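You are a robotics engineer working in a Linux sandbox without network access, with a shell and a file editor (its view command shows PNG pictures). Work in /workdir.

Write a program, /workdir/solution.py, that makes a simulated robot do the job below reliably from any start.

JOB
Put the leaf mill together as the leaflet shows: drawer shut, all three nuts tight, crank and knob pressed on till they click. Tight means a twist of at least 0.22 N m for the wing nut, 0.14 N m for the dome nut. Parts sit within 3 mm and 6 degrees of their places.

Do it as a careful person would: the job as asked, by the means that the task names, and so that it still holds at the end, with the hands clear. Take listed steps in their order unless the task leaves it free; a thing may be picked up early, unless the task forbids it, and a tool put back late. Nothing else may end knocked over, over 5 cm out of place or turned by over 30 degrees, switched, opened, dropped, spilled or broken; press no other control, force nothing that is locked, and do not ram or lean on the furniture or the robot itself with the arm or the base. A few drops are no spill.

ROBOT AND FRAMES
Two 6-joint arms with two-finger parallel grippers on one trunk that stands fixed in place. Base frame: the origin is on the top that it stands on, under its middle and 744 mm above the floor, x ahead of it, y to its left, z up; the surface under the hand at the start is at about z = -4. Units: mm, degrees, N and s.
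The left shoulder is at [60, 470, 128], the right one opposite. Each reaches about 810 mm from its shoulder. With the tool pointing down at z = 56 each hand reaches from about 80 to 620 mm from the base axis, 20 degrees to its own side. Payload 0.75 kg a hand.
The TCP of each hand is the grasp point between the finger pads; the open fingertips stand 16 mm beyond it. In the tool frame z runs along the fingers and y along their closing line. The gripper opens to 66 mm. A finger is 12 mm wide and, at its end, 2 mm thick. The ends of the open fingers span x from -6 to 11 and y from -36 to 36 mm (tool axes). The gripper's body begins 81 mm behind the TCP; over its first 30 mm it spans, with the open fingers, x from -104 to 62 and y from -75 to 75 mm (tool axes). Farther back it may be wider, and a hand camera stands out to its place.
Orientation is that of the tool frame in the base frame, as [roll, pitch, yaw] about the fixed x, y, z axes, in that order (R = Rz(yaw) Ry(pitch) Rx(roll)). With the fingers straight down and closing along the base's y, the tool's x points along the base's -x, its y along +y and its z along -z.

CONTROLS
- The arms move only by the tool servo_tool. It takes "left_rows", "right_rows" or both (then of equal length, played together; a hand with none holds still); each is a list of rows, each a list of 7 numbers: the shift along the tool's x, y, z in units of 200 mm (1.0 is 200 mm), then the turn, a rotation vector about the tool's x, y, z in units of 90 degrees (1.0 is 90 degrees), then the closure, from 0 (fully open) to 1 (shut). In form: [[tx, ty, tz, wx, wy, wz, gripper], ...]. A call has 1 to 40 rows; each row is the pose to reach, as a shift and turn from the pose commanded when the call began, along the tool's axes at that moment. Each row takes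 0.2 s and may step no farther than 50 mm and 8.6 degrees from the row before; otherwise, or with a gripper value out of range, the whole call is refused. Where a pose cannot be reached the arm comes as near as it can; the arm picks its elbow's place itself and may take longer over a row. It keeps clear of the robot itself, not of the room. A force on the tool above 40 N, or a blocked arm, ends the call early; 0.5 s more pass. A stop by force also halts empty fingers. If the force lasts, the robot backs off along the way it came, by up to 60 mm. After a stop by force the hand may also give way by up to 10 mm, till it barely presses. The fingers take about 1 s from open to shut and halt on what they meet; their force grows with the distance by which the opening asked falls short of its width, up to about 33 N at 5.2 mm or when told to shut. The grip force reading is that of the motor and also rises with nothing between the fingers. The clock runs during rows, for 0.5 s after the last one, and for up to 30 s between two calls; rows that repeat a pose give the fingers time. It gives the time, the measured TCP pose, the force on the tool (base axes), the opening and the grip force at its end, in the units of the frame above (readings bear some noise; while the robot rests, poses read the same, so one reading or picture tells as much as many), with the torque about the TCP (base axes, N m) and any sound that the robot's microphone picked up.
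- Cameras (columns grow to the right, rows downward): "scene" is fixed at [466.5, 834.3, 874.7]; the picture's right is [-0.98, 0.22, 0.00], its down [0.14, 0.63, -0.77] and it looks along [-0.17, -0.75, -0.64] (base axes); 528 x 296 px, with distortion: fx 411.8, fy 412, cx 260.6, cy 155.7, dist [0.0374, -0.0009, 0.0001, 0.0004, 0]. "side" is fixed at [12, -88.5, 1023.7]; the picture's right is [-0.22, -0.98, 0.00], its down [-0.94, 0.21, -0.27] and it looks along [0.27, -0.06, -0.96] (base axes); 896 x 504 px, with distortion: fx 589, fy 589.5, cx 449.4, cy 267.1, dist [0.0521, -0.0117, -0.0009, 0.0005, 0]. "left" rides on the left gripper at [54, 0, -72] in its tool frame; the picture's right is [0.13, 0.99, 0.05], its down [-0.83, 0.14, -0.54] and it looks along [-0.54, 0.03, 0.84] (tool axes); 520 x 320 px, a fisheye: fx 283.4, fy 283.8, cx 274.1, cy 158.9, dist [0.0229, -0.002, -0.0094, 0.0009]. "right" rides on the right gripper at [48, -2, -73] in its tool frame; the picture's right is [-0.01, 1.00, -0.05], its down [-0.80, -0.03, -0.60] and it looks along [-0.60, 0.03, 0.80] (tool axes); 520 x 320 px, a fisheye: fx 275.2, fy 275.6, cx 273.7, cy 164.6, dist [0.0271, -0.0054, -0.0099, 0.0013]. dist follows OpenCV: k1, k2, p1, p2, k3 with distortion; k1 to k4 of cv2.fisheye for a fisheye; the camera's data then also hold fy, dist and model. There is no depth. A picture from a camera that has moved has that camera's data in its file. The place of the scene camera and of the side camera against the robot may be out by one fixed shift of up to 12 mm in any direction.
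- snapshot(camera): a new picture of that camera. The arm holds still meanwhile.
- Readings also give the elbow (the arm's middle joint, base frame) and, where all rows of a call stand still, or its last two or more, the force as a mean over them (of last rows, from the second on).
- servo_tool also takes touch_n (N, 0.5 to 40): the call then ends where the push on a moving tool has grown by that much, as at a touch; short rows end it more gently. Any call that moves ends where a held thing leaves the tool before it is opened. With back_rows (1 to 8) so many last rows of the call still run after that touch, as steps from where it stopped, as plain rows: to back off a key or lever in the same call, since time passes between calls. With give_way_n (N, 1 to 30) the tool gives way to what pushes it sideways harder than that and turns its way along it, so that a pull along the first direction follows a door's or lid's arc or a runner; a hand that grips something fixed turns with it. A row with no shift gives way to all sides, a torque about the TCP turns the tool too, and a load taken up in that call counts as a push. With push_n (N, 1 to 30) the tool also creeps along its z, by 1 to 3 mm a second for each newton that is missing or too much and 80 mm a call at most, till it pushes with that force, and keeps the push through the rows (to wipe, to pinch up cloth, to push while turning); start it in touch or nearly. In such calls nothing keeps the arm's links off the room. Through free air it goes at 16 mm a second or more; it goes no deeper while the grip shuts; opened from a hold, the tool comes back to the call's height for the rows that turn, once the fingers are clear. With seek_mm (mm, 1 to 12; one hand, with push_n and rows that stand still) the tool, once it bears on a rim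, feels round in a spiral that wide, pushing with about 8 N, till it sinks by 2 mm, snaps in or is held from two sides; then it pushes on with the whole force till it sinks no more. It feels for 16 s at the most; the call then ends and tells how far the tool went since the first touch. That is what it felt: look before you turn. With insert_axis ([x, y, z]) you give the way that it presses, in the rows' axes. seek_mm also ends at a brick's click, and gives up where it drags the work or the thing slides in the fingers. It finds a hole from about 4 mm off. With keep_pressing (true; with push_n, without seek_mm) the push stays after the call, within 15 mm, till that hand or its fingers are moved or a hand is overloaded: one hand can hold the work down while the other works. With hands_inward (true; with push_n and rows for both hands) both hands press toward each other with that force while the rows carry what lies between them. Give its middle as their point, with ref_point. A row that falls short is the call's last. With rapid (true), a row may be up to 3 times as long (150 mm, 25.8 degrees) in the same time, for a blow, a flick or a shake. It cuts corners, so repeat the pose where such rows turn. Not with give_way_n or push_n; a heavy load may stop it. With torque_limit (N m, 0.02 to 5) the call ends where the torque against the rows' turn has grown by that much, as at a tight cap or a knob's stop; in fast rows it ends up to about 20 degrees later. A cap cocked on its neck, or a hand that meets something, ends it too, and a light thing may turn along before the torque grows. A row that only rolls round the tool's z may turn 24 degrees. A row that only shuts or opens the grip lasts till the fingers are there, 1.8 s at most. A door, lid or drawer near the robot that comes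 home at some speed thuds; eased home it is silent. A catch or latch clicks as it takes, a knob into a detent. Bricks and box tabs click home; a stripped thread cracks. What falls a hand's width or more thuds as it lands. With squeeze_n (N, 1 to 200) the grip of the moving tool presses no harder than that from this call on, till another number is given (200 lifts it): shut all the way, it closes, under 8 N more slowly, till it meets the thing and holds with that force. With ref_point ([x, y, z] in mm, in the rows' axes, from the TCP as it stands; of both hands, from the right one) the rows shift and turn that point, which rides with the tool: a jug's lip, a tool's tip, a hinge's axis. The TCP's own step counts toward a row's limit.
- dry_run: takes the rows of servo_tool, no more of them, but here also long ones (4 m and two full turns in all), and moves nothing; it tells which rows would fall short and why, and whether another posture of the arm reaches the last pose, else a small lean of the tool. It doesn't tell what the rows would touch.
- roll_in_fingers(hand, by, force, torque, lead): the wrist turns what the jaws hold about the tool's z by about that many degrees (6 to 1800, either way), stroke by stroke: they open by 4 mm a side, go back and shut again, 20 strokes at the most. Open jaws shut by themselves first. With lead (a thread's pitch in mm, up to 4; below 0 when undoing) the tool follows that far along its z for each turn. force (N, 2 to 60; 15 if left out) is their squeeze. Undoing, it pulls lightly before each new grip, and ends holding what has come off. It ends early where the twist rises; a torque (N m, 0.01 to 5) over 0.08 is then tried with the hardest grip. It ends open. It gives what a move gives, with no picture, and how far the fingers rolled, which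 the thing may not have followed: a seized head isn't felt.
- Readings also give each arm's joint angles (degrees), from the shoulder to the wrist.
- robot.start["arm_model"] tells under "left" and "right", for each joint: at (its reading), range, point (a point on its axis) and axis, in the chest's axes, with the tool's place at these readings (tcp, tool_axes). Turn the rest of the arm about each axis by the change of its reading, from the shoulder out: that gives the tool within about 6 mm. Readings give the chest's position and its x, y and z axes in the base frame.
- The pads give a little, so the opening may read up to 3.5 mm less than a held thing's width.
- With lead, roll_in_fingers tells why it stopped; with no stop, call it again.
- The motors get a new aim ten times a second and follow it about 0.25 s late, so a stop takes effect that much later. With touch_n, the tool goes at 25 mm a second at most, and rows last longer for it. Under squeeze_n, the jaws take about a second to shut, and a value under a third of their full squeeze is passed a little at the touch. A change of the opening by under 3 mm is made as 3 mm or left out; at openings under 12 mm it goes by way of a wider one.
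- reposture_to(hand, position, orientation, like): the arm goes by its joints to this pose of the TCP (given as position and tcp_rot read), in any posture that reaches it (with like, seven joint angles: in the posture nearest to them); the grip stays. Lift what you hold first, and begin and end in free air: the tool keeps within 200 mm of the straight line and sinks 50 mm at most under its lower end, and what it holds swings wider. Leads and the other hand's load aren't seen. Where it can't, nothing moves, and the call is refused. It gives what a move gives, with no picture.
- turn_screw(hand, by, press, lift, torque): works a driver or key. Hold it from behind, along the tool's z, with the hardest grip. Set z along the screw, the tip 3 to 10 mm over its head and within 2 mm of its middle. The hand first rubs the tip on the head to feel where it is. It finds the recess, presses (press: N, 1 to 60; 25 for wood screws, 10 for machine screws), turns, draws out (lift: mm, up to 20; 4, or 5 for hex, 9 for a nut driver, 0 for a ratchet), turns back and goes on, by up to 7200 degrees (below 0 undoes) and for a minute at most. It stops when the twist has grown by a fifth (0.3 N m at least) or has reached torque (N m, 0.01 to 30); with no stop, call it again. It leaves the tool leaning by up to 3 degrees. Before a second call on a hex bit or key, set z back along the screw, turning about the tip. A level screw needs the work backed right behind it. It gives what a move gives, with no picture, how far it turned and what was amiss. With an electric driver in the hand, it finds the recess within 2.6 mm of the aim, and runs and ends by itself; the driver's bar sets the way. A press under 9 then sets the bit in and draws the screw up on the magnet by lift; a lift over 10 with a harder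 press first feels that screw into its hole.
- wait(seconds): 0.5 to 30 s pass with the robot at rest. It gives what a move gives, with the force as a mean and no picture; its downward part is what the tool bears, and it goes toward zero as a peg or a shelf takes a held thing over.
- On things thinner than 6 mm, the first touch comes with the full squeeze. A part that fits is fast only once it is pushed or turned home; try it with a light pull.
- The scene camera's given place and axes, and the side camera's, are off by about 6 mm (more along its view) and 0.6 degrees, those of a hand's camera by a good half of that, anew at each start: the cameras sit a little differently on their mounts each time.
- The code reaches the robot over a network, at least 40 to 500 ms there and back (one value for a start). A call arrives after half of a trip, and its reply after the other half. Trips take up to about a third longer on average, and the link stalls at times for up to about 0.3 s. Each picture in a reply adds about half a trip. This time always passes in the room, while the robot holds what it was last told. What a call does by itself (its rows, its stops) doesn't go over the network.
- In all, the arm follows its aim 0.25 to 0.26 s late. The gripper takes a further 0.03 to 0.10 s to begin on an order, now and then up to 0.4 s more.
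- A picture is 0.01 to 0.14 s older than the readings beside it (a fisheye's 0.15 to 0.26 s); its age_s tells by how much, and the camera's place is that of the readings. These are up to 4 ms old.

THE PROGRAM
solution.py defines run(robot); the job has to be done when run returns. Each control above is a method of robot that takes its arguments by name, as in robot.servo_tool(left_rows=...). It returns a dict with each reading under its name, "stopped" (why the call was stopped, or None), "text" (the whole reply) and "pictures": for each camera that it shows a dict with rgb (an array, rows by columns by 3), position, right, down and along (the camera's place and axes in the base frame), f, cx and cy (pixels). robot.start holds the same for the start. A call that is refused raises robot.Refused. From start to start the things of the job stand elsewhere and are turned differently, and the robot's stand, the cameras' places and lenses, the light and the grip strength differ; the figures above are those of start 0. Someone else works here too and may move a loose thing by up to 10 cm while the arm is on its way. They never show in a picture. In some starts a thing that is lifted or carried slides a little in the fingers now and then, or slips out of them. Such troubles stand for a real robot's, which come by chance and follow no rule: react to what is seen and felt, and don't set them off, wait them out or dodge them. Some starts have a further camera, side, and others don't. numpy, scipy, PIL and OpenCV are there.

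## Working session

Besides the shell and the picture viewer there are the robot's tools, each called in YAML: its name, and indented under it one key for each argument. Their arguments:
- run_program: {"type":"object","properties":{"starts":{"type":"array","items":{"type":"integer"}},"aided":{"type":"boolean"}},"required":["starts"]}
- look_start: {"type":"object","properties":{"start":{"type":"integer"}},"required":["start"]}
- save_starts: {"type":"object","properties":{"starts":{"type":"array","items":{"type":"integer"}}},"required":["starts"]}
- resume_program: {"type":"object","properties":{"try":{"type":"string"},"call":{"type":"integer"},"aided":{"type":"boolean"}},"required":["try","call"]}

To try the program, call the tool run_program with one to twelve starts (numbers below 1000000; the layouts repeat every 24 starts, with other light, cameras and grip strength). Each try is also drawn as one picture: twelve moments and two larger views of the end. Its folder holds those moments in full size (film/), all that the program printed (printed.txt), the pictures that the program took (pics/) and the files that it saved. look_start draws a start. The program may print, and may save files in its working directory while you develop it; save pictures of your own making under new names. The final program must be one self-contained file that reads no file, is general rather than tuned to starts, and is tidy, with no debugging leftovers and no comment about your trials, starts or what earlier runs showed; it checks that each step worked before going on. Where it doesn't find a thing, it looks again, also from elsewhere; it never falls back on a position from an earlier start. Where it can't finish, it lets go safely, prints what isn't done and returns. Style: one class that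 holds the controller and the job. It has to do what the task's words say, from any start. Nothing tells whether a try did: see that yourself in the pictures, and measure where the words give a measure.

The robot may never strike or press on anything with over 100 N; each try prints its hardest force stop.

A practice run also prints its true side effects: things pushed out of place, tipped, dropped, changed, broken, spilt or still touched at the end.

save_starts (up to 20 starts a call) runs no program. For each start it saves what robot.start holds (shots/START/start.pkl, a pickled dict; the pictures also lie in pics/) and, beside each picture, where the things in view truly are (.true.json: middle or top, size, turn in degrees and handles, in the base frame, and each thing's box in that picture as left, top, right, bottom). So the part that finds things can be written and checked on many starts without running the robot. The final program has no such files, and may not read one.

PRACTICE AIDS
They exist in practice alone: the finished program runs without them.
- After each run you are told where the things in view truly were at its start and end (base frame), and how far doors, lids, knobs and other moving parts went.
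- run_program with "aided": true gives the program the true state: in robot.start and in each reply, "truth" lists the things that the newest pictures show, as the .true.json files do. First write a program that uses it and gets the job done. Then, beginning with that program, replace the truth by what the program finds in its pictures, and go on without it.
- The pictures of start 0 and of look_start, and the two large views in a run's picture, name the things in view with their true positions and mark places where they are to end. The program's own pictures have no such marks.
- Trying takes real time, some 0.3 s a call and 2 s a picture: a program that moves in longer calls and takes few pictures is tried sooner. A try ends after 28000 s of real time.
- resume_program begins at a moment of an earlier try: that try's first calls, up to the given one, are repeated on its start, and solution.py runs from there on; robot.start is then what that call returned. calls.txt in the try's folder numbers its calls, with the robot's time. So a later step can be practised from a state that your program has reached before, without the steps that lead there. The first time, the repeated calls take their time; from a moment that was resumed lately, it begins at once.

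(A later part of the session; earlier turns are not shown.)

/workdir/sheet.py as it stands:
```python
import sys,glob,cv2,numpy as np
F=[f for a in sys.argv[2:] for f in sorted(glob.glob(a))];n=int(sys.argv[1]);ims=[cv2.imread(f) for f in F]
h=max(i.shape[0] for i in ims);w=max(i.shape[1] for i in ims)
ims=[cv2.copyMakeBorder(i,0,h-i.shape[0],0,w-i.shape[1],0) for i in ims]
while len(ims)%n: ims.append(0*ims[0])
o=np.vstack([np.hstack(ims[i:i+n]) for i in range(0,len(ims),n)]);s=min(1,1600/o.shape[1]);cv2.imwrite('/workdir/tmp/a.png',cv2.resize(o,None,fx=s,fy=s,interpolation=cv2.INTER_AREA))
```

```bash
cd /workdir; grep -v '^  #\|miss\|^   off\|wings off\|twist\|^likely\|^SAVED\|^grasp\|^TRUE spin' runs/038_start4/log.txt | sed -E 's/ +/ /g; s/([0-9]\.[0-9][0-9])[0-9]+/\1/g' | sed -n '1,/STEP crank/p' | cut -c1-130
```

```text
STEP found cpu 2 wall 0
cal -3.51 0.26
cal -3.36 0.27
base 0.49 [ 326.45 -145.39 -3.26] -1.92 1.03 1.03
STEP drawer cpu 38 wall 307
refit nylon collar 0.71 [ 0.28 -0.05 0. ]
width nylon collar 20.9 21.9
grip nylon collar 0.35 [-0.21 -0.49 0. ] [-0. -0.35 0. ]
 tip true tilt 0 est 0.4 dz -0.3
refit drawer 0.52 [0.24 0.63 0. ]
width drawer 12.2 11.7
grip drawer 0.32 [ 0.34 -0.14 -0.69] [-0.12 -0.13 -0.07]
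 tip true tilt 0 est 0.2 dz -0.6
grip drawer 0.41 [ 0.74 -0.68 -1.27] [0.87 0.61 0.1 ]
 tip true tilt 0 est 1.1 dz -0.9
 tip [-4.39 1.63 0.41]
 tip [-4.4 1.53 0.51]
 tip [-4.4 1.43 0.61]
measure drawer 0.46 [-47.68 -0.5 12.75] -0.0 tilt 0.0
TRUE powder drawer [307.0, -144.0, 32.0] -91.0 0 [8.0, 55.0] mill z [11.59 57. ]
TRUE powder drawer [307.0, -144.0, 32.0] -91.0 0 [8.0, 55.0] mill z [11.59 57. ]
STEP foot bearing cpu 41 wall 392
refit foot bearing 0.81 [-0.02 0.08 0. ]
width foot bearing 16.6 17.4
grip foot bearing 0.46 [ 0.34 -0.3 -0.01] [ 0.11 -0.66 0. ]
 tip true tilt 0 est 0.4 dz -0.3
grip foot bearing 0.47 [-0.09 -0.02 -0. ] [-0.01 -0.43 -0. ]
 tip true tilt 1 est 0.4 dz -0.1
STUCK foot bearing 1
 pressed 5 [0.1 0.4 3.6]
 pressed 10 [-0. 0.3 0.4]
 pressed 16 [-0.1 0.3 0.3]
 pressed 21 [-0.6 -0. -0.8]
 pressed 26 [-1.1 -0.6 -4.8]
measure foot bearing 0.42 [-0.07 0.45 57.81] 45.0 tilt 0.7
TRUE foot bearing [327.0, -145.0, 69.0] -135.0 0 [57.0, 81.0] mill z [58.93 82.12]
TRUE foot bearing [327.0, -145.0, 69.0] -135.0 0 [57.0, 81.0] mill z [58.93 82.12]
STEP spindle cpu 42 wall 441
refit peg block 0.51 [ 0.09 -0.34 0. ]
width spindle 6.8 7.2
grip spindle 0.38 [ 0.32 0.02 -0. ] [-0.15 0.21 -0. ]
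grip spindle 0.47 [ 0.3 -0.16 -0.01] [ 0.08 0.14 -0. ]
 pressed 4 [0.8 1. 1. ]
 pressed 7 [-0.4 -0.2 0.9]
spindle 0.46 tip [0.11 0.88] moved [0.27 0.98]
STEP cone burr cpu 43 wall 483
spindle 0.43 tip [0.57 0.39] moved [ 0.47 -0.49]
refit cone burr 0.52 [ 0.37 -0.05 0. ]
width cone burr 17.6 19.3
grip cone burr 0.37 [0.02 0.15 0.03] [-0.11 -0.3 0. ]
 tip true tilt 0 est 0.5 dz -0.0
grip cone burr 0.36 [ 0.12 -0.19 -0.04] [-0.02 -0.1 0. ]
 tip true tilt 1 est 0.2 dz -0.3
STUCK cone burr 1
 pressed 5 [-0.1 -0.3 0.2]
measure cone burr 0.43 [ 0.53 0.07 82.62] 59.8 tilt 0.9
TRUE cone burr [327.0, -145.0, 95.0] -87.0 0 [81.0, 108.0] mill z [ 82.12 108.2 ]
TRUE cone burr [327.0, -145.0, 95.0] -87.0 0 [81.0, 108.0] mill z [ 82.12 108.2 ]
STEP ring burr cpu 45 wall 559
spindle 0.41 tip [-0.13 0.45] moved [-0.71 0.06]
refit ring burr 0.52 [ 0.19 -0.02 -0. ]
width ring burr 56.2 55.9
grip ring burr 0.59 [ 0.45 -0.49 -0.27] [ 0.04 0.4 -0. ]
 tip true tilt 0 est 0.6 dz 0.0
grip ring burr 0.61 [ 0.1 0.17 -0.21] [-0.02 0.06 -0. ]
 tip true tilt 0 est 0.7 dz -0.8
 pressed 5 [0.1 0.4 0.7]
 pressed 10 [-0.1 0.2 0.5]
 pressed 14 [-0.3 0.1 0.3]
 pressed 19 [-0.6 0.2 -0.1]
 pressed 24 [-0.5 -0.1 -0.8]
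measure ring burr 0.54 [-0.55 1.09 72.85] 74.6 tilt 0.6
TRUE ring burr [326.0, -144.0, 85.0] -160.0 0 [71.0, 100.0] mill z [ 72.45 100.47]
TRUE ring burr [326.0, -144.0, 85.0] -160.0 0 [71.0, 100.0] mill z [ 72.45 100.47]
STEP spacer cpu 46 wall 632
refit spacer 0.85 [0.34 0.4 0. ]
width spacer 16.6 17.8
grip spacer 0.56 [ 0.04 -0.11 -0.06] [ 0.02 -0.18 0. ]
 tip true tilt 0 est 0.1 dz -0.3
refit spacer 0.87 [-0.28 -0.1 0. ]
width spacer 16.9 17.8
grip spacer 0.54 [ 0.14 -0.28 -0.05] [0.1 0.18 0. ]
 tip true tilt 0 est 0.2 dz -0.2
grip spacer 0.47 [ 0.01 -0.12 -0.04] [0.06 0.11 0. ]
 tip true tilt 0 est 0.2 dz -0.7
 pressed 5 [-0.1 -0.3 0.2]
measure spacer 0.74 [-0.31 73.1 73.23] 60.0 tilt 0.6
TRUE spacer [160.0, 55.0, 10.0] -90.0 0 [-4.0, 24.0] mill z [ 0. 27.05]
TRUE spacer [329.0, -69.0, 85.0] -111.0 0 [71.0, 100.0] mill z [ 72.45 100.47]
TRUE spacer [160.0, 55.0, 10.0] -90.0 0 [-4.0, 24.0] mill z [ 0. 27.05]
TRUE spacer [329.0, -69.0, 85.0] -111.0 0 [71.0, 100.0] mill z [ 72.45 100.47]
STEP spacer2 cpu 48 wall 711
refit spacer 0.88 [-0.01 0.4 0. ]
width spacer 17.3 17.8
grip spacer 0.54 [ 0.07 -0.36 -0.05] [ 0.06 0.31 -0. ]
 tip true tilt 0 est 0.2 dz 0.2
grip spacer 0.46 [ 0.16 -0.06 -0.05] [ 0.03 -0.02 -0. ]
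 tip true tilt 1 est 0.3 dz 0.1
STUCK spacer 1
 pressed 5 [0.2 0.1 0. ]
measure spacer 0.71 [ 0.17 -73.43 72.97] 45.0 tilt 0.1
TRUE spacer [325.0, -221.0, 85.0] -122.0 0 [71.0, 100.0] mill z [ 72.45 100.47]
TRUE spacer [329.0, -69.0, 85.0] -111.0 0 [71.0, 100.0] mill z [ 72.45 100.47]
TRUE spacer [325.0, -221.0, 85.0] -122.0 0 [71.0, 100.0] mill z [ 72.45 100.47]
TRUE spacer [329.0, -69.0, 85.0] -111.0 0 [71.0, 100.0] mill z [ 72.45 100.47]
STEP clamp plate cpu 49 wall 771
spindle 0.5 tip [-0.55 0.43] moved [-0.41 -0.02]
refit clamp plate 0.66 [ 1.16 1.51 -0. ]
width clamp plate 58.3 58.2
grip clamp plate 0.54 [ 0.59 -0.07 0.35] [-0.05 0.64 0.33]
 tip true tilt 0 est 0.7 dz -0.3
grip clamp plate 0.56 [-0.18 -0.16 0.35] [-0.01 -0.28 -0.09]
 tip true tilt 1 est 0.7 dz -1.3
STUCK clamp plate 1
STUCK clamp plate 2
STUCK clamp plate 3
STUCK clamp plate 4
STUCK clamp plate 5
STUCK clamp plate 6
STUCK clamp plate 1
STUCK clamp plate 2
STUCK clamp plate 3
STUCK clamp plate 4
STUCK clamp plate 5
STUCK clamp plate 6
STUCK clamp plate 7
STUCK clamp plate 8
STUCK clamp plate 9
STUCK clamp plate 10
STUCK clamp plate 11
STUCK clamp plate 12
STUCK clamp plate 13
STUCK clamp plate 14
 pressed 5 [ 0.2 -0.4 1.4]
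measure clamp plate 0.59 [ 0.35 0.07 99.54] -0.4 tilt 0.5
TRUE clamp plate [327.0, -145.0, 104.0] -92.0 0 [100.0, 108.0] mill z [100.47 108.2 ]
TRUE clamp plate [327.0, -145.0, 104.0] -92.0 0 [100.0, 108.0] mill z [100.47 108.2 ]
STEP wing nut cpu 51 wall 979
spindle 0.53 tip [-0.63 0.63] moved [-0.08 0.21]
refit wing nut 0.62 [0.13 0.16 0. ]
width wing nut 16.2 16.4
grip wing nut 0.43 [-0.27 -0.16 -0.04] [-0.01 -0.19 -0.89]
 tip true tilt 0 est 0.1 dz -0.6
refit wing nut 0.63 [-0.34 0.45 0. ]
width wing nut 16.2 16.4
grip wing nut 0.44 [ 0.38 -0.49 -0.03] [-0.11 -0.3 -0.03]
 tip true tilt 0 est 0.3 dz 0.5
grip wing nut 0.36 [-0.07 0.12 -0.01] [-0.08 -0.07 0. ]
 tip true tilt 0 est 0.2 dz 0.5
lean 10.66 [-7. 0. 0.]
measure wing nut 0.42 [ -0.1 73.88 107.38] 172.4 tilt 0.0
TRUE wing nut [239.0, -324.0, 7.0] -157.0 0 [-4.0, 17.0] mill z [ 0. 20.29]
TRUE wing nut [329.0, -69.0, 118.0] 80.0 0 [108.0, 129.0] mill z [108.2 128.49]
TRUE wing nut [239.0, -324.0, 7.0] -157.0 0 [-4.0, 17.0] mill z [ 0. 20.29]
TRUE wing nut [329.0, -69.0, 118.0] 80.0 0 [108.0, 129.0] mill z [108.2 128.49]
STEP wing nut2 cpu 55 wall 1259
spindle 0.52 tip [-0.46 0.43] moved [ 0.17 -0.2 ]
refit wing nut 0.6 [-0.06 -0.17 0. ]
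width wing nut 16.2 16.4
grip wing nut 0.43 [-0.18 -0.49 -0.03] [-0.07 -0.15 -0.19]
 tip true tilt 0 est 0.2 dz -0.6
grip wing nut 0.39 [ 0.14 0.08 -0.04] [ 0. -0.15 -0.19]
 tip true tilt 0 est 0.2 dz -0.8
lean 10.66 [7. 0. 0.]
measure wing nut 0.46 [ -0.29 -73.39 107.56] 161.9 tilt 0.0
TRUE wing nut [325.0, -221.0, 118.0] 71.0 0 [108.0, 129.0] mill z [108.2 128.49]
TRUE wing nut [329.0, -69.0, 118.0] 80.0 0 [108.0, 129.0] mill z [108.2 128.49]
TRUE wing nut [325.0, -221.0, 118.0] 71.0 0 [108.0, 129.0] mill z [108.2 128.49]
TRUE wing nut [329.0, -69.0, 118.0] 80.0 0 [108.0, 129.0] mill z [108.2 128.49]
STEP hopper cpu 60 wall 1556
spindle 0.51 tip [-0.56 0.63] moved [-0.1 0.2]
refit hopper 0.66 [-0.33 -0.52 0. ]
width hopper 5.0 6.0
grip hopper 0.42 [-0.44 -2.53 -0.33] [ 1.79 -1.12 -1.38]
 tip true tilt 1 est 1.7 dz -1.1
grip hopper 0.5 [-0.21 -0.27 0.31] [-1.59 0.92 -0.38]
 tip true tilt 2 est 1.9 dz -1.5
 pressed 5 [-0. 0.6 0.1]
measure hopper 0.54 [ 0.36 0.82 98.87] 75.0 tilt 0.3
TRUE copper hopper [327.0, -144.0, 130.0] -133.0 0 [101.0, 159.0] mill z [101.44 157.47]
TRUE copper hopper [327.0, -144.0, 130.0] -133.0 0 [101.0, 159.0] mill z [101.44 157.47]
STEP bearing bar cpu 61 wall 1621
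spindle 0.36 tip [-0.48 0.19] moved [ 0.07 -0.45]
refit bearing bar 0.81 [ 0.28 -0.29 0. ]
width bearing bar 23.4 24.0
grip bearing bar 0.63 [ 0.17 -0.43 -0.17] [-0.06 0.18 -0.05]
 tip true tilt 0 est 0.2 dz -1.0
grip bearing bar 0.64 [-0.01 -0.02 -0.18] [-0.01 0.34 -0.08]
 tip true tilt 0 est 0.5 dz -0.2
 pressed 5 [0.2 0.9 0.9]
measure bearing bar 0.62 [ -0.12 0.5 149.25] -0.0 tilt 0.9
TRUE bearing bar [327.0, -144.0, 159.0] 88.0 0 [150.0, 167.0] mill z [148.77 165.2 ]
TRUE bearing bar [327.0, -144.0, 159.0] 88.0 0 [150.0, 167.0] mill z [148.77 165.2 ]
STEP flanged bush cpu 63 wall 1696
spindle 0.37 tip [-0.54 0.21] moved [-0.06 0.02]
refit flanged bush 0.75 [0.15 0.62 0. ]
width flanged bush 23.0 23.6
grip flanged bush 0.47 [-0.02 -0.08 -0.05] [-0.01 0.27 -0. ]
 tip true tilt 0 est 0.5 dz 0.2
refit flanged bush 0.77 [-0.48 0.19 0. ]
width flanged bush 22.3 23.6
grip flanged bush 0.44 [ 0.07 -0.19 -0.08] [ 0. -0.07 0. ]
 tip true tilt 0 est 0.1 dz -0.1
grip flanged bush 0.36 [ 0.22 -0.15 -0.08] [-0.03 -0.36 0. ]
 tip true tilt 0 est 0.4 dz 0.2
STUCK flanged bush 1
STUCK flanged bush 2
STUCK flanged bush 3
STUCK flanged bush 4
STUCK flanged bush 5
STUCK flanged bush 6
STUCK flanged bush 1
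STUCK flanged bush 2
 pressed 5 [0.6 1.2 3.7]
 pressed 10 [0.5 0.8 1.8]
 pressed 15 [0.5 0.8 1.6]
 pressed 20 [ 0.1 0.6 -0.1]
measure flanged bush 0.66 [ -0.19 1. 158.73] 89.9 tilt 0.9
TRUE flanged bush [327.0, -144.0, 167.0] -92.0 0 [160.0, 175.0] mill z [158.43 172.93]
TRUE flanged bush [327.0, -144.0, 167.0] -92.0 0 [160.0, 175.0] mill z [158.43 172.93]
STEP nylon collar cpu 66 wall 1890
spindle 0.47 tip [-0.26 1.38] moved [0.28 1.17]
refit nylon collar 0.81 [0.06 0.14 0. ]
width nylon collar 21.2 21.9
grip nylon collar 0.36 [-0. -0.36 -0.01] [ 0.01 -0.33 -0. ]
 tip true tilt 0 est 0.3 dz 0.2
grip nylon collar 0.26 [-0. 0.1 -0.01] [ 0.01 -0.12 0. ]
 tip true tilt 1 est 0.5 dz -0.7
STUCK nylon collar 1
 pressed 4 [0.3 0. 1.1]
 pressed 8 [ 0.3 -0. 1. ]
measure nylon collar 0.47 [ 0.86 -0.03 172.81] 90.0 tilt 1.0
TRUE nylon collar [328.0, -145.0, 181.0] -142.0 0 [175.0, 187.0] mill z [172.93 184.52]
TRUE nylon collar [328.0, -145.0, 181.0] -142.0 0 [175.0, 187.0] mill z [172.93 184.52]
STEP crank cpu 67 wall 1980
```

```bash
cd /workdir && cat > sm.sh <<'E'
#!/bin/bash
# sm.sh RUN from to  : summary without calls
sed -n "/STEP $2/,/STEP ${3:-ZZZ}/p" runs/$1/log.txt | grep -v "^  #\|miss\|^   off\|wings off\|^SAVED\|^grasp\|tip true\|^TRUE\|^grip\|^width\|${4:-ZZZ}" | sed -E 's/ +/ /g; s/\[ /[/g; s/([0-9]\.[0-9])[0-9]+/\1/g' | cut -c1-${W:-130} | awk '/^STUCK/{printf " S%s",$NF;next} /^ ?(pressed|twist|tip)/{printf "%s", $0;next} {printf "\n%s",$0}'; echo
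E
chmod +x sm.sh; sed -n '/STEP crank/,$p' runs/038_start4/log.txt | grep -v '^  #\|miss\|^   off\|^SAVED\|^grasp\|tip true\|^TRUE spin\|^TRUE bear' | sed -E 's/ +/ /g; s/([0-9]\.[0-9][0-9])[0-9]+/\1/g; s/\.0([], ])/\1/g; s/ \[[0-9, ]*\] mill z//' | awk '/^STUCK/{printf " S%s",$NF;next} /^ ?(pressed|twist|TRUE)/{printf " %s", $0;next} {printf "\n%s",$0}' | sed 's/TRUE //g' | cut -c1-2200
```

```text
STEP crank cpu 67 wall 1980
spindle 0.39 tip [0.37 1.02] moved [ 0.63 -0.36]
refit crank 0.76 [-0.24 0.08 0. ]
width crank 20.9 21.5
grip crank 0.45 [-0.15 -0.22 0.05] [ 0.03 -0.4 -0.07]
grip crank 0.44 [ 0.04 -0.2 -0.09] [-0.03 0.35 -0.35] S1 S2 S3 S4 S5 S6 S7 S8 S9 S10 S11 S12 S13 S14 S15 S16 S17 S18  pressed 6 [0.4 0.5 1.7]  pressed 11 [ 0.1 -0.3 1.5]  pressed 17 [0.2 0.2 0.5]
measure crank 0.46 [ 0.31 -1.32 185.29] -0.6 tilt 1.6 crank [325, -186, 203] -92 1 [183.55 216.4 ] crank [325, -186, 203] -92 1 [183.55 216.4 ]
STEP dome nut cpu 69 wall 2355
fork (np.float64(44.03), 250, 75)
measure crank 0.46 [ 0.36 -1.42 185.46] -0.7 tilt 1.6 crank [325, -186, 203] -92 1 [183.55 216.4 ]
measure crank 0.46 [ -0.37 -0.45 184.57] -108.3 tilt 1.6 crank [288, -132, 204] 160 1 [184.52 216.4 ]
spindle 0.38 tip [-0.96 -0.22] moved [-1.33 -1.24]
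left sees 0.38 [ 0.01 1.29 -0.05] [-88.45 35.51 62.36 75.46 68.2 -90.99]
refit dome nut 0.83 [0.61 0.26 0. ]
width dome nut 26.3 26.7
grip dome nut 0.61 [ 0.42 -0.31 -0.01] [0.01 0.05 0. ]
grip dome nut 0.48 [ 0.05 -0.09 -0.01] [-0. 0.03 0. ] crank [288, -131, 203] 161 1 [184.52 216.4 ] dome nut [325, -145, 218] -166 1 [204.81 225.09] crank [288, -132, 204] 160 0 [184.52 216.4 ] dome nut [326, -145, 217] -45 0 [203.84 224.13] crank [288, -131, 203] 160 1 [184.52 216.4 ] dome nut [326, -144, 217] 77 1 [202.87 223.16] crank [288, -131, 203] 160 1 [183.55 216.4 ] dome nut [325, -144, 216] -164 1 [201.91 222.19] crank [288, -132, 204] 160 0 [184.52 216.4 ] dome nut [326, -146, 215] -43 0 [200.94 221.23] crank [288, -131, 204] 160 0 [184.52 216.4 ] dome nut [326, -145, 214] 79 0 [200.94 221.23] crank [288, -131, 203] 160 1 [184.52 216.4 ] dome nut [325, -145, 213] -162 1 [199.98 220.26] crank [288, -131, 203] 160 1 [183.55 216.4 ] dome nut [325, -144, 212] -41 1 [199.01 219.3 ] crank [288, -131, 203] 160 1 [184.52 216.4 ] dome nut [326, -145, 212] 84 0 [198.04 218.33] crank [288, -131, 204] 160 0 [184.52 216.4 ] dome nut [326, -145, 211] -156 0 [197.08 217.36] crank [284, -131, 202] 161 2 [181.62 216.4 ] dome nut [322, -144, 210] 121 2 [196.11 217.36]  twist 123 0.16  twist 117 0.25  twist 111 0.28 crank [285, -128, 202] 158 2 [181.62 216.4 ] dome nut [322, -143, 210] 104 2 [196.11 217.36]
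measure dome nut 0.44 [ -4.49 1.14 196.56] -0 tilt 0.5 dome nut [322, -143, 210] 104 2 [196.11 217.36]
TROUBLE the dome nut isn't tight [('fit_dome_nut', 1749)]
fork (np.float64(44.02), 250, 75)
measure crank 0.33 [ -0.86 0.39 184.44] -110.9 tilt 3.1 crank [285, -128, 202] 158 2 [181.62 216.4 ]
measure crank 0.39 [ -4.19 2.01 184.15] -106.9 tilt 2.6 crank [284, -130, 202] 161 2 [181.62 216.4 ]
measure crank 0.34 [ -1.61 0.44 184.05] -109 tilt 1.7 crank [283, -129, 202] 160 3 [180.65 217.36]
spindle 0.23 tip [-4.22 4.35] moved [-3.26 4.57]
left sees 0.23 [-1.79 -0.11 -0.41] [-88.42 34.09 65.29 77.75 67.25 -92.76]  twist 124 0.26  twist 118 0.39 crank [284, -127, 202] 159 3 [180.65 217.36] dome nut [321, -141, 210] 102 3 [196.11 218.33]
measure dome nut 0.26 [ -4.01 1.4 194.21] -0 tilt 0.9 dome nut [321, -141, 210] 103 3 [196.11 218.33] dome nut [321, -141, 210] 103 3 [196.11 218.33]
STEP knob cpu 78 wall 3289
measure crank 0.35 [ -2.93 2.17 184.24] -108 tilt 5.2 crank [284, -127, 202] 159 3 [180.65 217.36]
measure crank 0.43 [ 0.22 -2.36 184.56] -1 tilt 1.9 crank [325, -188, 203] -93 1 [182.59 216.4 ]
measure crank 0.4 [ 1.1 -2.66 184.6 ] -0.6 tilt 1.5 crank [326, -188, 203] -92 1 [182.59 216.4 ]
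measure crank 0.41 [ 1.18 -2.47 184.63] -0.1 tilt 1.8 crank [327, -188, 203] -92 2 [182.59 216.4 ]
measure crank 0.41 [ 0.67 -1.03 184.57] -0.4 tilt 0.5 crank [326, -186, 203] -92 1 [183.55 216.4 ]
measure bearing bar 0.65 [ 0.15 -0.58 149.37] 2 tilt 0.9
refit knob 0.86 [-0.24 0.05 0. ]
width knob 27.4 28.4
grip knob 0.45 [ 0.37 -0.25 -0.14] [0.01 0.62 0. ]
grip knob 0.43 [-0.11 -0.04 -0.09] [-0.05 0. 0. ]  pressed 5 [ 1.8 -3. 0.2]  pressed 10 [ 1.9 -2.8 -0.5]  pressed 15 [ 1. -2. -1.]  pressed 20 [ -4.5 4.5 -10. ]  pressed 25 [ -5. 4.7 -11.8]  pressed 30 [ -6.3 5.1 -13.3]
measure knob 0.22 [ -4.98 -76.85 187.07] 0.4 tilt 2.2
TROUBLE the knob isn't home [('mount', 1520)]
width knob 24.8 28.4
TROUBLE the knob isn't between the fingers [('mount', 1508), ('bring', 1474), ('grip', 1327)]
width knob 25.9 28.4  pressed 5 [-2.3 3.2 -4.6]  pressed 10 [-4.7 4.5 -7.7]  pressed 15 [-4.6 4.7 -9.4]  pressed 20 [ -5.6 6. -11.2]  pressed 25 [ -5.5 6.9 -14.3]  pressed 30 [ -6. 7.9 -14.7]
measure knob 0.19 [ -3.15 -74.35 181.31] 0.3 tilt 3.2
STEP end cpu 83 wall 3780
measure crank 0.39 [ -1.45 -2.88 184.56] -2 tilt 2.1 crank [323, -188, 202] -94 2 [181.62 216.4 ]
measure crank 0.38 [ -0.12 -0.32 184.36] 1.4 tilt 2.6 crank [326, -188, 203] -92 2 [182.59 216.4 ]
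measure crank 0.39 [ -0.38 -0.01 184.08] -0.2 tilt 2.6 crank [324, -188, 203] -93 2 [182.59 216.4 ]
measure bearing bar 0.66 [ -0.71 -2.15 149.24] 3.2 tilt 0.9
```

```bash
cd /workdir && cat > sm.sh <<'E'
#!/bin/bash
# sm.sh RUN from to [more exclusions]
sed -n "/STEP $2/,/STEP ${3:-ZZZ}/p" runs/$1/log.txt | grep -v "^  #\|miss\|^   off\|wings off\|^SAVED\|^grasp\|tip true\|^  File\|\^\^\|^    [a-z]\|${4:-ZZZ}" | sed -E 's/ +/ /g; s/\[ /[/g; s/([0-9]\.[0-9][0-9])[0-9]+/\1/g; s/\.0([], ])/\1/g; s/ \[[-0-9, ]*\] mill z//' | awk '/^STUCK/{printf " S%s",$NF;next} /^ ?(pressed|twist|TRUE|tip)/{printf " %s", $0;next} {printf "\n%s",$0}' | sed 's/TRUE //g' | cut -c1-${W:-300}; echo
E
./sm.sh 038_start1 crank ZZZ '^TRUE spin\|^TRUE bear' | head -32 | cut -c1-200; ./sm.sh 038_start5 crank ZZZ '^TRUE spin\|^TRUE bear' | head -30
```

```text
STEP crank cpu 69 wall 1809
spindle 0.38 tip [-0.02 0.28] moved [0.3 1.71]
refit crank 0.73 [0.1 0.11 0. ]
width crank 19.8 20.7
grip crank 0.46 [0.21 -0.31 0.06] [-0.03 -0.05 -0.69]
grip crank 0.47 [0.01 -0.11 0.06] [-0. -0.06 -0.1 ]  pressed 6 [0. -0.1 2. ]  pressed 11 [-0.4 -1.4 1.8]  pressed 17 [-0.5 -1.5 0.8]
measure crank 0.5 [-0.4 -2.27 184.21] -0.7 tilt 0.3 crank [301, -117, 198] -90 1 [183.85 217.01] crank [301, -117, 198] -90 1 [183.85 217.01]
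STEP dome nut cpu 70 wall 1891
fork (np.float64(44.02), 260, 75)
measure crank 0.48 [-0.5 -2.14 184.42] -0.6 tilt 0.8 crank [301, -117, 198] -90 1 [183.85 217.01]
measure crank 0.35 [-2.32 -0.12 184.03] -101 tilt 3.7 crank [258, -68, 197] 169 3 [180.84 217.01]
spindle 0.39 tip [-5.99 1.11] moved [-5.97 0.82]
left sees 0.45 [0.61 -0.46 -0.87] [-95.54 31.06 71.89 77.81 77.31 -102.9 ]
refit dome nut 0.81 [0.09 -0.09 0. ]
width dome nut 25.5 25.7
grip dome nut 0.6 [0.39 -0.33 -0.02] [0.04 0.07 -0. ]
grip dome nut 0.34 [0.23 -0.18 0.02] [0.03 0. -0. ] crank [258, -70, 197] 172 3 [180.84 217.01] dome nut [295, -76, 212] -177 2 [202.94 224.04]  twist 123 0.07  twist 115 0.06  twist 108 0.04  twist 1
measure dome nut 0.36 [-3.7 0.87 194.56] -0 tilt 1.4 dome nut [295, -75, 205] 52 3 [195.91 218.01] dome nut [295, -75, 205] 52 3 [195.91 218.01]
STEP knob cpu 76 wall 2771
measure crank 0.37 [-5.85 0.23 184.6 ] -103.3 tilt 4.1 crank [258, -67, 197] 167 3 [180.84 217.01]
measure crank 0.43 [-0.25 -1.83 185.04] 1.9 tilt 0.4 crank [303, -116, 199] -87 1 [183.85 217.01]
measure crank 0.44 [-0.3 -2.59 184.89] 0.8 tilt 0.6 crank [302, -117, 198] -89 1 [183.85 217.01]
measure crank 0.41 [0.42 -2.69 184.95] 0.6 tilt 1.0 crank [303, -117, 198] -89 1 [182.85 217.01]
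measure crank 0.42 [0.5 -2.9 184.99] 0.5 tilt 0.4 crank [303, -118, 198] -89 1 [182.85 217.01]
measure crank 0.44 [0.29 -2.73 184.87] 0.8 tilt 1.6 crank [303, -118, 198] -88 1 [182.85 217.01]
measure crank 0.43 [0.51 -2.66 184.75] 0.7 tilt 0.4 crank [303, -118, 198] -89 1 [182.85 217.01]
TROUBLE the crank doesn't stand as it should [('straighten', 1764), ('turn_crank', 1688)]
measure crank 0.44 [0.58 -2.93 184.92] 0.3 tilt 1.6 crank [303, -118, 198] -89 1 [182.85 217.01]
measure crank 0.44 [0.46 -2.77 184.81] 0.3 tilt 0.8 crank [303, -118, 198] -89 1 [182.85 217.01]
measure crank 0.44 [0.3 -2.62 184.85] 0.6 tilt 1.1 crank [303, -118, 198] -89 1 [182.85 217.01]
measure crank 0.42 [0.3 -2.77 184.95] 1.6 tilt 1.1 crank [304, -118, 198] -88 1 [182.85 217.01]

STEP crank cpu 73 wall 1813
spindle 0.41 tip [0.87 0.23] moved [-0.42 0.79]
refit crank 0.69 [-0.01 0.46 0. ]
width crank 19.6 20.4
grip crank 0.59 [0.17 -0.45 0.06] [0.02 -0.68 0.29]
grip crank 0.56 [-0.09 0.03 0.04] [0.02 -0.48 -0.01] S1  pressed 6 [-0.3 1. 1.4]  pressed 11 [-0.2 -0.2 0.5]
measure crank 0.49 [0.16 -1.37 185.76] 0.4 tilt 0.4 crank [346, -154, 196] -88 0 [184.41 217.02]
TROUBLE the crank isn't home [('mount', 1520)]
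width crank 19.6 20.4  pressed 6 [0.2 0.6 1.2]  pressed 11 [-0.2 -0.2 0.9]  pressed 17 [0.3 0.5 -0.2]  pressed 22 [0.1 -0.1 -1.4]  pressed 28 [0.2 -0.1 -1.6]
measure crank 0.49 [0.61 -3.66 185.95] 0.2 tilt 1.6 crank [346, -156, 195] -88 2 [182.37 217.02]
TROUBLE the crank isn't home [('mount', 1520)]
width crank 19.6 20.4 S1  pressed 6 [0.2 1.2 1.3]  pressed 11 [-0.7 0.4 1.2]  pressed 17 [-1. -0.4 0.2]  pressed 22 [-0.7 -0.6 -2.5]  pressed 28 [-0.7 -0.6 -2.6]
measure crank 0.49 [-0.23 -3.95 185.55] 0.8 tilt 1.9 crank [346, -156, 195] -88 2 [182.37 217.02] crank [346, -156, 195] -88 2 [182.37 217.02]
STEP dome nut cpu 76 wall 2053
fork (np.float64(44.13), 260, 75)
measure crank 0.49 [0.13 -3.83 185.62] 0.8 tilt 1.7 crank [346, -156, 195] -88 2 [182.37 217.02]
measure crank 0.4 [-5.5 -0.71 184.87] -100.7 tilt 1.9 crank [301, -108, 195] 171 3 [181.36 217.02]
measure crank 0.39 [-5.83 0.09 185. ] -101 tilt 1.9 crank [301, -107, 194] 171 3 [181.36 217.02]
measure crank 0.4 [-5.41 0.56 184.95] -101 tilt 2.3 crank [301, -107, 194] 171 3 [181.36 217.02]
measure crank 0.4 [-5.39 0.65 184.86] -100.9 tilt 2.1 crank [301, -107, 194] 171 3 [181.36 217.02]
measure crank 0.39 [-5.3 0.84 184.83] -100.6 tilt 1.9 crank [301, -107, 195] 171 3 [181.36 217.02]
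measure crank 0.4 [-4.8 0.69 184.81] -100.5 tilt 3.0 crank [301, -107, 195] 171 3 [181.36 217.02]
TROUBLE the crank doesn't stand as it should [('fit_dome_nut', 1722), ('hold_crank', 1705), ('turn_crank', 1688)]
fork (np.float64(44.12), 260, 75)
measure crank 0.4 [-5.46 0.77 185.07] -101.1 tilt 2.0 crank [301, -107, 195] 171 3 [181.36 217.02]
measure crank 0.39 [-5.2 0.46 184.9 ] -100.7 tilt 2.0 crank [301, -107, 195] 171 3 [181.36 217.02]
measure crank 0.39 [-5.55 0.93 185.06] -101.1 tilt 1.5 crank [301, -107, 195] 171 3 [181.36 217.02]
measure crank 0.37 [-5.73 0.07 184.91] -101.4 tilt 1.2 crank [301, -107, 195] 170 3 [181.36 217.02]
measure crank 0.41 [-5.32 0.63 184.88] -100.6 tilt 2.2 crank [301, -107, 195] 171 3 [181.36 217.02]
```

```bash
cd /workdir; sed -n '/^refit knob/,/STEP end/p' runs/038_start4/log.txt | grep -v 'miss' | sed -E 's/ +/ /g; s/\[ /[/g; s/, /,/g; s/\] \[[^]]*\] F/] F/' | cut -c1-150 | head -34; python3 sheet.py 4 $(ls runs/038_start4/v*.png | tail -n 16 | head -n 12 | tr '\n' ' ')
```

```text
refit knob 0.86 [-0.24 0.05 0. ]
 #1483 3397s r 8 [357.2,-426.5,51.6] F [0.4,-0.1,1.0] Tz -0.01 o 42.5 0.0 
 #1484 3399s r 8 [356.7,-426.5,28.9] F [0.9,-0.4,2.3] Tz -0.04 o 42.5 0.2 
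 #1485 3400s r 2 [356.9,-426.4,28.4] F [-0.4,-0.6,3.3] Tz 0.02 o 27.4 29.6 
width knob 27.4 28.4
 #1486 3403s r 8 [356.5,-426.5,47.7] F [-0.5,-0.2,-2.5] Tz 0.05 o 27.4 30.1 
grip knob 0.45 [0.37 -0.25 -0.14] [0.01 0.62 0. ]
 #1488 3408s r 20 [345.3,-276.4,281.9] F [-1.3,-1.6,-1.6] Tz -0.01 o 27.4 30.3 
 #1489 3411s r 9 [325.2,-219.2,264.9] F [2.3,1.7,1.2] Tz 0.01 o 27.4 30.2 
grip knob 0.43 [-0.11 -0.04 -0.09] [-0.05 0. 0. ]
 #1491 3413s r 6 [326.1,-221.3,254.4] F [2.6,3.3,1.8] Tz -0.03 o 27.4 30.2 
 #1492 3415s r 3 [326.8,-220.8,254.3] F [-1.4,-1.4,-2.1] Tz 0.01 o 27.4 30.4 
 #1493 3417s r 6 {'touch_n': 14} [326.1,-220.5,245.8] F [1.3,0.1,0.6] Tz -0.01 o 27.4 29.9 
 off [-0.3 -0.2 -1.2] z 211.1
 #1494 3419s r 6 {'touch_n': 14} [326.4,-220.7,242.7] F [1.9,1.5,1.7] Tz 0.01 o 27.4 29.8 
 off [-0.1 -0.3 0.9] z 208.1
 #1495 3420s r 6 {'touch_n': 14} [326.3,-220.9,237.4] F [0.9,1.5,0.8] Tz -0.01 o 27.4 30.3 
 off [-0.3 -0.5 0.3] z 203.0
 #1496 3422s r 5 {'touch_n': 14} [326.8,-221.0,233.8] F [2.2,2.4,1.2] Tz -0.06 o 27.4 30.1 
 off [0.1 -0.5 -0.7] z 199.5
 #1497 3425s r 7 [328.3,-223.6,230.1] F [0.1,-5.4,11.1] Tz 0.03 o 27.4 29.7 
 pressed 5 [1.8 -3. 0.2]
 #1498 3427s r 7 [328.5,-223.4,229.4] F [-0.6,-6.3,13.0] Tz -0.01 o 27.4 30.4 
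 pressed 10 [1.9 -2.8 -0.5]
 #1499 3429s r 7 [327.6,-222.5,228.9] F [0.2,-7.2,15.7] Tz -0.01 o 27.4 29.6 
 pressed 15 [1. -2. -1.]
 #1500 3431s r 7 [322.6,-215.9,219.7] F [-1.3,-5.1,9.3] Tz 0.02 o 24.1 30.1 
 pressed 20 [-4.5 4.5 -10. ]
 #1501 3433s r 7 [322.2,-215.7,217.9] F [-0.3,-7.0,13.0] Tz -0.05 o 23.8 30.3 
 pressed 25 [-5. 4.7 -11.8]
 #1502 3436s r 7 [321.0,-215.2,216.3] F [-0.2,-8.5,15.3] Tz -0.01 o 23.4 29.5 
 pressed 30 [-6.3 5.1 -13.3]
 #1503 3438s r 7 [321.1,-215.7,216.7] F [-0.7,-1.0,2.5] Tz 0.0 o 23.4 30.2 
 #1504 3439s r 2 [321.1,-215.7,216.7] F [1.0,-0.3,-0.1] Tz 0.0 o 32.4 0.1 
```

View /workdir/tmp/a.png

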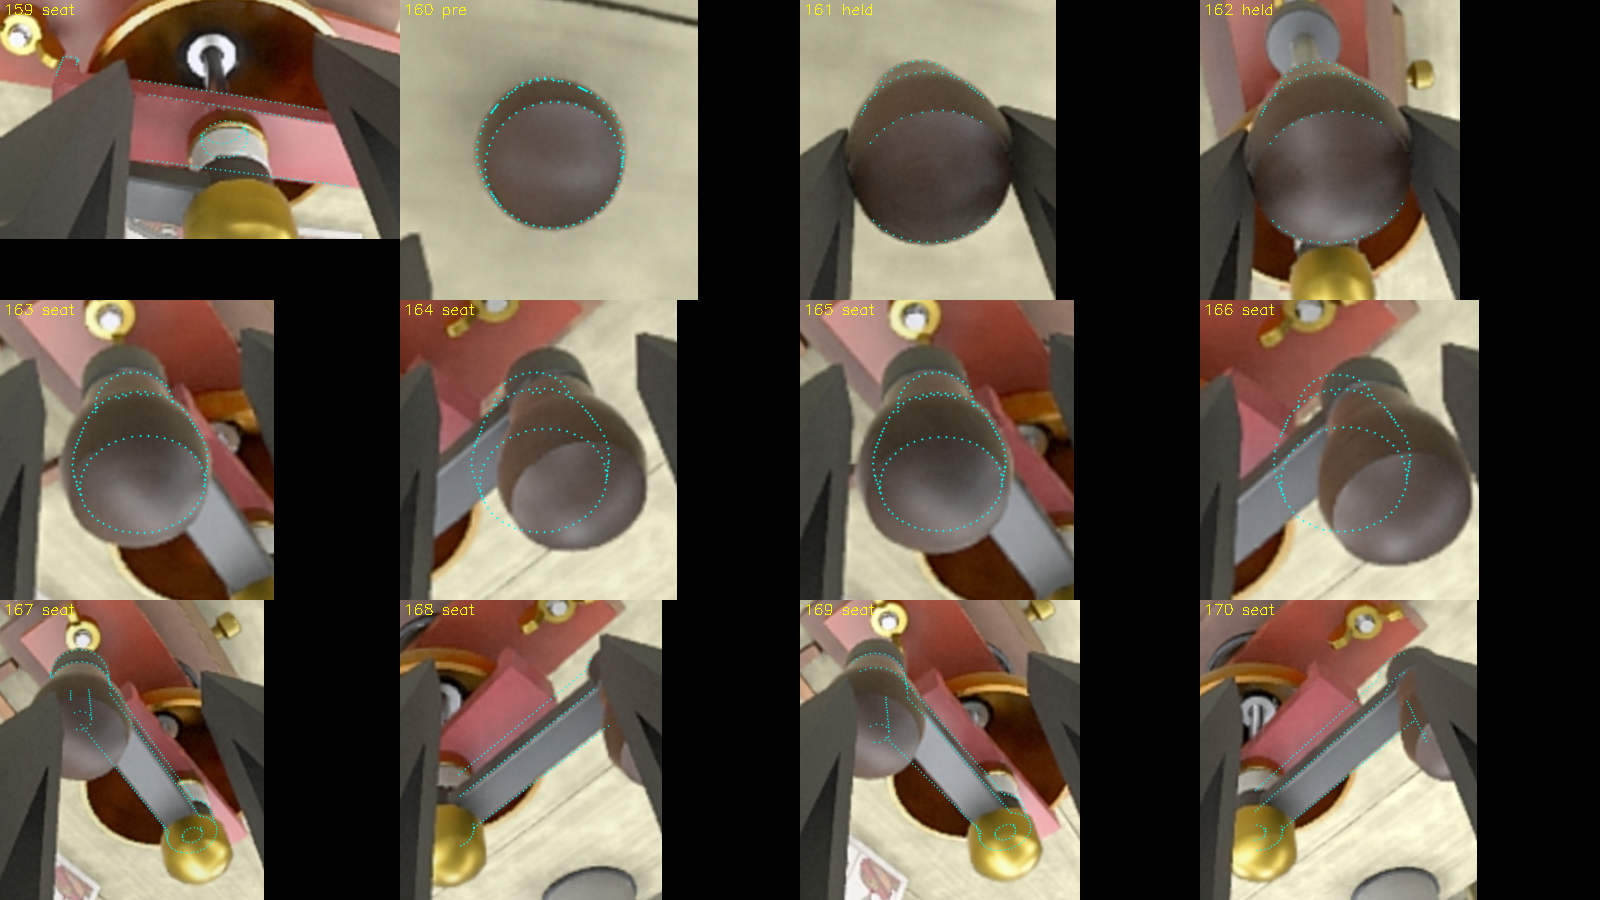

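```bash
cd /workdir; for s in 0 1 2 3 4 5; do grep -B1 -m1 '^width drawer' runs/038_start$s/log.txt | head -1 | sed 's/.* o /o /'; done | tr '\n' ' '; ./sm.sh 038_start0 foot spindle '^grip\|^width'; sed -n '/STEP wing/,$p' runs/038_start0/log.txt | grep '^grasp' | head -4;  ./sm.sh 038_start2 foot ZZZ '^grip\|^width' | head -9;  ./sm.sh 038_start3 drawer ZZZ '^grip\|^width' | head -22; python3 sheet.py 5 $(ls runs/038_start2/v*_pre.png | sed -n 3,7p | tr '\n' ' ')  $(ls runs/038_start3/v*_pre.png | head -n 5 | tr '\n' ' ')
```

```text
o 11.6 33.4  o 11.8 32.5  o 11.5 33.2  o 11.6 32.8  o 12.2 29.7  o 11.6 32.9  
STEP foot bearing cpu 40 wall 411
refit foot bearing 0.73 [-0.73 0.11 0. ]  pressed 5 [-0.5 -0. 0.5]  pressed 10 [-0.6 -0. 0.4]  pressed 16 [-0.7 0.1 -1.1]  pressed 21 [-1.4 -0.9 -5.1]  pressed 26 [-1.4 -0.8 -5.2]
measure foot bearing 0.38 [-0.25 0.1 60.7 ] 45.4 tilt 0.9 foot bearing [350, -130, 66] -85 0 [59.15 82.6 ]
TROUBLE the foot bearing isn't home [('mount', 1520)]  pressed 5 [-0.7 0.3 1.8]  pressed 10 [-0.7 0.2 1.6]  pressed 16 [-0.7 0.1 1.4]  pressed 21 [-1. -0.4 -4.7]  pressed 26 [-1.8 -0.9 -7.1]
measure foot bearing 0.42 [0.67 -0.84 58.91] 45.2 tilt 2.6 foot bearing [350, -130, 66] -86 0 [59.15 82.6 ] foot bearing [350, -130, 66] -86 0 [59.15 82.6 ]
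STEP spindle cpu 42 wall 485

grasp wing nut right -inf []
grasp wing nut left 23.4 (0, 15.8)
grasp wing nut left 23.5 (0, 15.8)
grasp wing nut right -inf (0, 15.8)

STEP foot bearing cpu 42 wall 405
refit foot bearing -0 [-6.64 2.74 -0. ]
refit foot bearing -0.06 [-6.3 1.44 -0. ]
TROUBLE the foot bearing isn't where it was [('mount', 1508), ('bring', 1479), ('take', 1334), ('grip', 1320)]
likely foot bearing 0.03[252. -125.] 0.02[155. -152.]
refit foot bearing 0.02 [2.73 6.94 0. ]
refit foot bearing 0.16 [2.48 3.86 -0. ]
TROUBLE there is no free way [('find_again', 1225), ('survey', 1092), ('travel', 1030)]

STEP drawer cpu 40 wall 285
refit foot bearing -0.06 [0.56 0.34 -0. ]
refit foot bearing -0.08 [0.72 0.94 0. ]
TROUBLE the foot bearing isn't where it was [('fit_drawer', 1551), ('insert_drawer', 1533), ('move_aside', 1389), ('take', 1334), ('grip', 1320)]
likely foot bearing 0.01[279. 33.] -0.03[267. -3.]
refit foot bearing 0.11 [-4.63 -3.22 -0. ]
refit foot bearing 0.06 [-0.83 1.57 -0. ]
TROUBLE there is no free way [('find_again', 1225), ('survey', 1092), ('travel', 1030)]
likely foot bearing 0.11[176. 39.] 0.10[176. 39.]
refit foot bearing -0.07 [-0.46 0.09 -0. ]
refit foot bearing 0.01 [-6.21 -4.17 0. ]
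TROUBLE there is no free way [('find_again', 1225), ('survey', 1092), ('travel', 1030)]
likely foot bearing 0.07[277. 16.] 0.07[283. 14.]
refit foot bearing 0.31 [-2.32 2.4 0. ]
refit drawer 0.59 [-0.35 0.51 0. ] S1 S2 S3 S4 S5 S6  tip [-4.22 1.5 0.35]  tip [-4.12 1.5 0.35]  tip [-4.02 1.7 0.24]
measure drawer 0.34 [-48.07 0.02 12.31] 1.2 tilt 0.0 powder drawer [329, -87, 25] -84 0 [11.14 56.72] powder drawer [329, -87, 25] -84 0 [11.14 56.72]
STEP foot bearing cpu 48 wall 487
TROUBLE the foot bearing can't be brought within reach [('mount', 1508), ('bring', 1471), ('prepare', 1401), ('move_aside', 1392)]
TROUBLE the foot bearing can't be brought within reach [('mount', 1508), ('bring', 1471), ('prepare', 1401), ('move_aside', 1392)]
TROUBLE the foot bearing can't be brought within reach [('mount', 1508), ('bring', 1471), ('prepare', 1401), ('move_aside', 1392)]
TROUBLE the foot bearing can't be brought within reach [('mount', 1508), ('bring', 1471), ('prepare', 1401), ('move_aside', 1392)]
```

View /workdir/tmp/a.png

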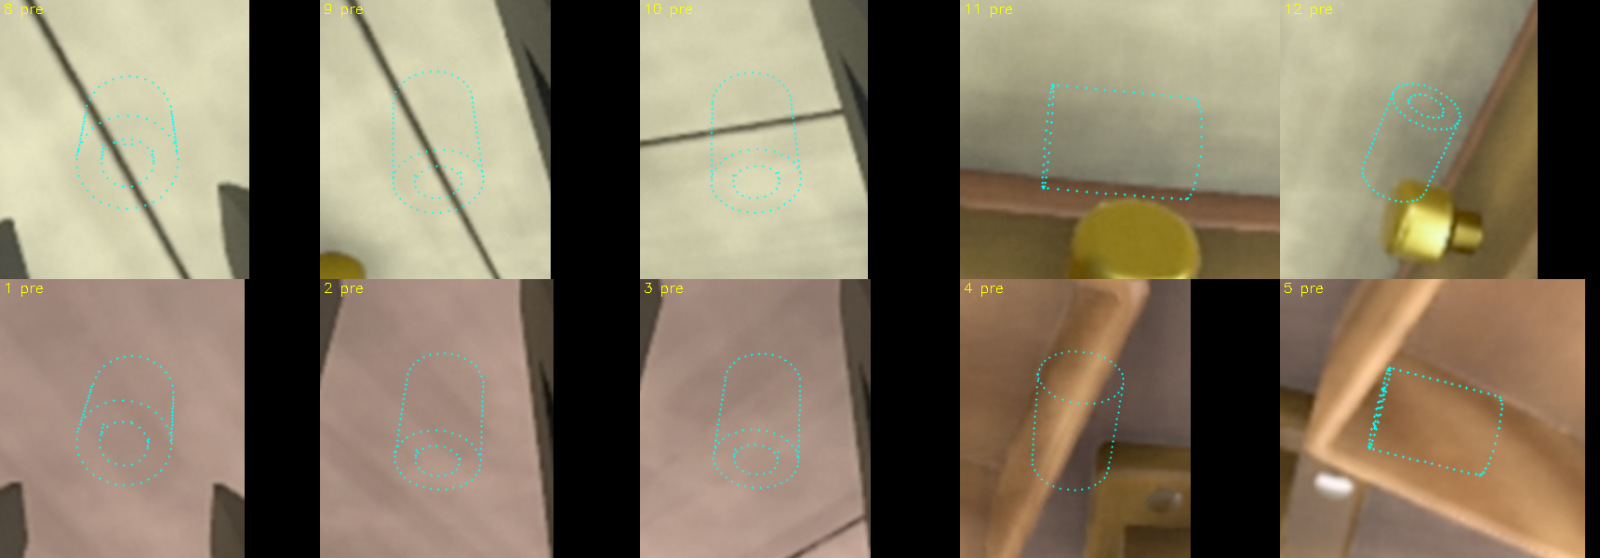

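```bash
cd /workdir && ls runs/038_start2/pics | sed -n '100,104p'; ls runs/038_start2/pics | wc -l; cat runs/038_start2/pics/$(ls runs/038_start2/pics | grep json | tail -1) | tr -d ' \n' | cut -c1-500; echo; grep SAVED runs/038_start2/log.txt; tail -3 runs/038_start2/calls.txt | cut -c1-200; grep -n snapshot runs/038_start2/calls.txt | wc -l; sed -n '/STEP foot/,$p' runs/038_start2/log.txt | grep -v miss | head -30 | cut -c1-80
```

```text
145_left.png
149_left.json
149_left.png
152_left.json
152_left.png
258
{"position":[240.6,-122.6,101.8],"right":[0.27,-0.9604,0.0687],"down":[-0.8078,-0.1871,0.5591],"along":[-0.524,-0.2065,-0.8263],"f":288.2,"cx":261.2,"cy":162.2,"fy":288.6,"dist":[-0.0158,-0.0284,-0.007,0.0011],"model":"fisheye","age_s":0.246}

SAVED found call 135 355.2
SAVED drawer call 204 506.8
406 1053.0 s servo_tool
407 1057.8 s servo_tool
408 1059.1 s servo_tool
125
STEP foot bearing cpu 42 wall 405
grasp foot bearing right 18.6 (0, 16.8)
  #205 511s r 15  [126.9, -185.3, 55.7] [-178.0, 0.7, -101.4] F [-0.3, -0.3, 1.6
refit foot bearing -0.0 [-6.64  2.74 -0.  ]
  #207 514s r 10  [118.5, -228.9, 33.0] [-178.4, 0.4, -95.7] F [0.7, 1.3, 1.3] T
  #209 518s r 17  [83.2, -187.4, 34.9] [179.6, 1.9, -175.6] F [-0.5, -2.8, 0.0] 
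refit foot bearing -0.06 [-6.3   1.44 -0.  ]
TROUBLE the foot bearing isn't where it was [('mount', 1508), ('bring', 1479), (
  #211 522s r 14  [14.7, -226.1, 129.4] [179.6, 2.3, -157.0] F [-0.6, 2.1, 0.9] 
  #213 528s r 20  [187.8, -291.5, 130.4] [-178.4, -1.9, -57.0] F [0.1, 2.6, -0.1
  #215 533s r 20  [132.5, -166.0, 153.0] [173.8, 0.5, -174.6] F [-0.3, -1.4, -0.
  #216 536s r 13  [78.2, -107.2, 147.7] [177.3, -9.4, 123.4] F [-0.1, -2.7, -0.9
  #218 542s r 20  [144.2, -104.1, 148.8] [179.4, 4.8, -101.2] F [-0.5, -2.6, -1.
  #219 546s r 20  [214.2, -112.7, 148.2] [178.2, -1.8, 41.6] F [-0.4, -2.4, -1.2
  #220 548s r 6  [215.5, -112.4, 130.4] [178.0, -1.8, 43.3] F [-0.4, 0.5, 1.1] T
likely foot bearing 0.03[ 252. -125.] 0.02[ 155. -152.]
  #222 554s r 20  [221.1, -118.4, 130.1] [-177.6, 0.0, -92.8] F [1.0, 3.6, 0.7] 
  #223 558s r 18  [224.1, -123.0, 29.9] [-179.2, 1.9, -156.6] F [0.6, 1.0, 2.1] 
  #225 564s r 20  [219.1, -49.2, 77.2] [178.0, 1.6, 123.4] F [-0.9, -2.2, -0.2] 
refit foot bearing 0.02 [2.73 6.94 0.  ]
  #227 569s r 20  [151.3, -170.6, 78.2] [-178.4, 1.4, -116.5] F [0.1, 2.2, -0.1]
  #228 571s r 6  [150.5, -170.2, 31.5] [-178.4, 1.1, -115.9] F [0.1, 0.8, 1.6] T
  #230 576s r 20  [150.7, -113.9, 31.1] [178.2, 0.8, 124.1] F [-0.6, -1.7, -0.1]
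  #231 577s r 3  [150.7, -114.2, 30.0] [178.3, 0.9, 124.1] F [-0.4, -1.3, 0.5] T
refit foot bearing 0.16 [ 2.48  3.86 -0.  ]
  #233 583s r 20  [301.7, -285.0, 277.1] [-179.7, 2.6, 156.6] F [2.1, 3.3, 0.7] 
  #234 586s r 12  [303.2, -475.2, 269.7] [-177.3, 0.2, -168.2] F [1.2, -0.2, 0.8
TROUBLE there is no free way [('find_again', 1225), ('survey', 1092), ('travel',
  #235 592s r 20  [101.1, -249.6, 146.0] [-178.1, 1.5, -116.9] F [-0.8, -0.3, 1.
  #236 593s r 4  [100.6, -249.9, 129.2] [-178.1, 1.4, -116.9] F [-1.3, -1.0, 1.4
```

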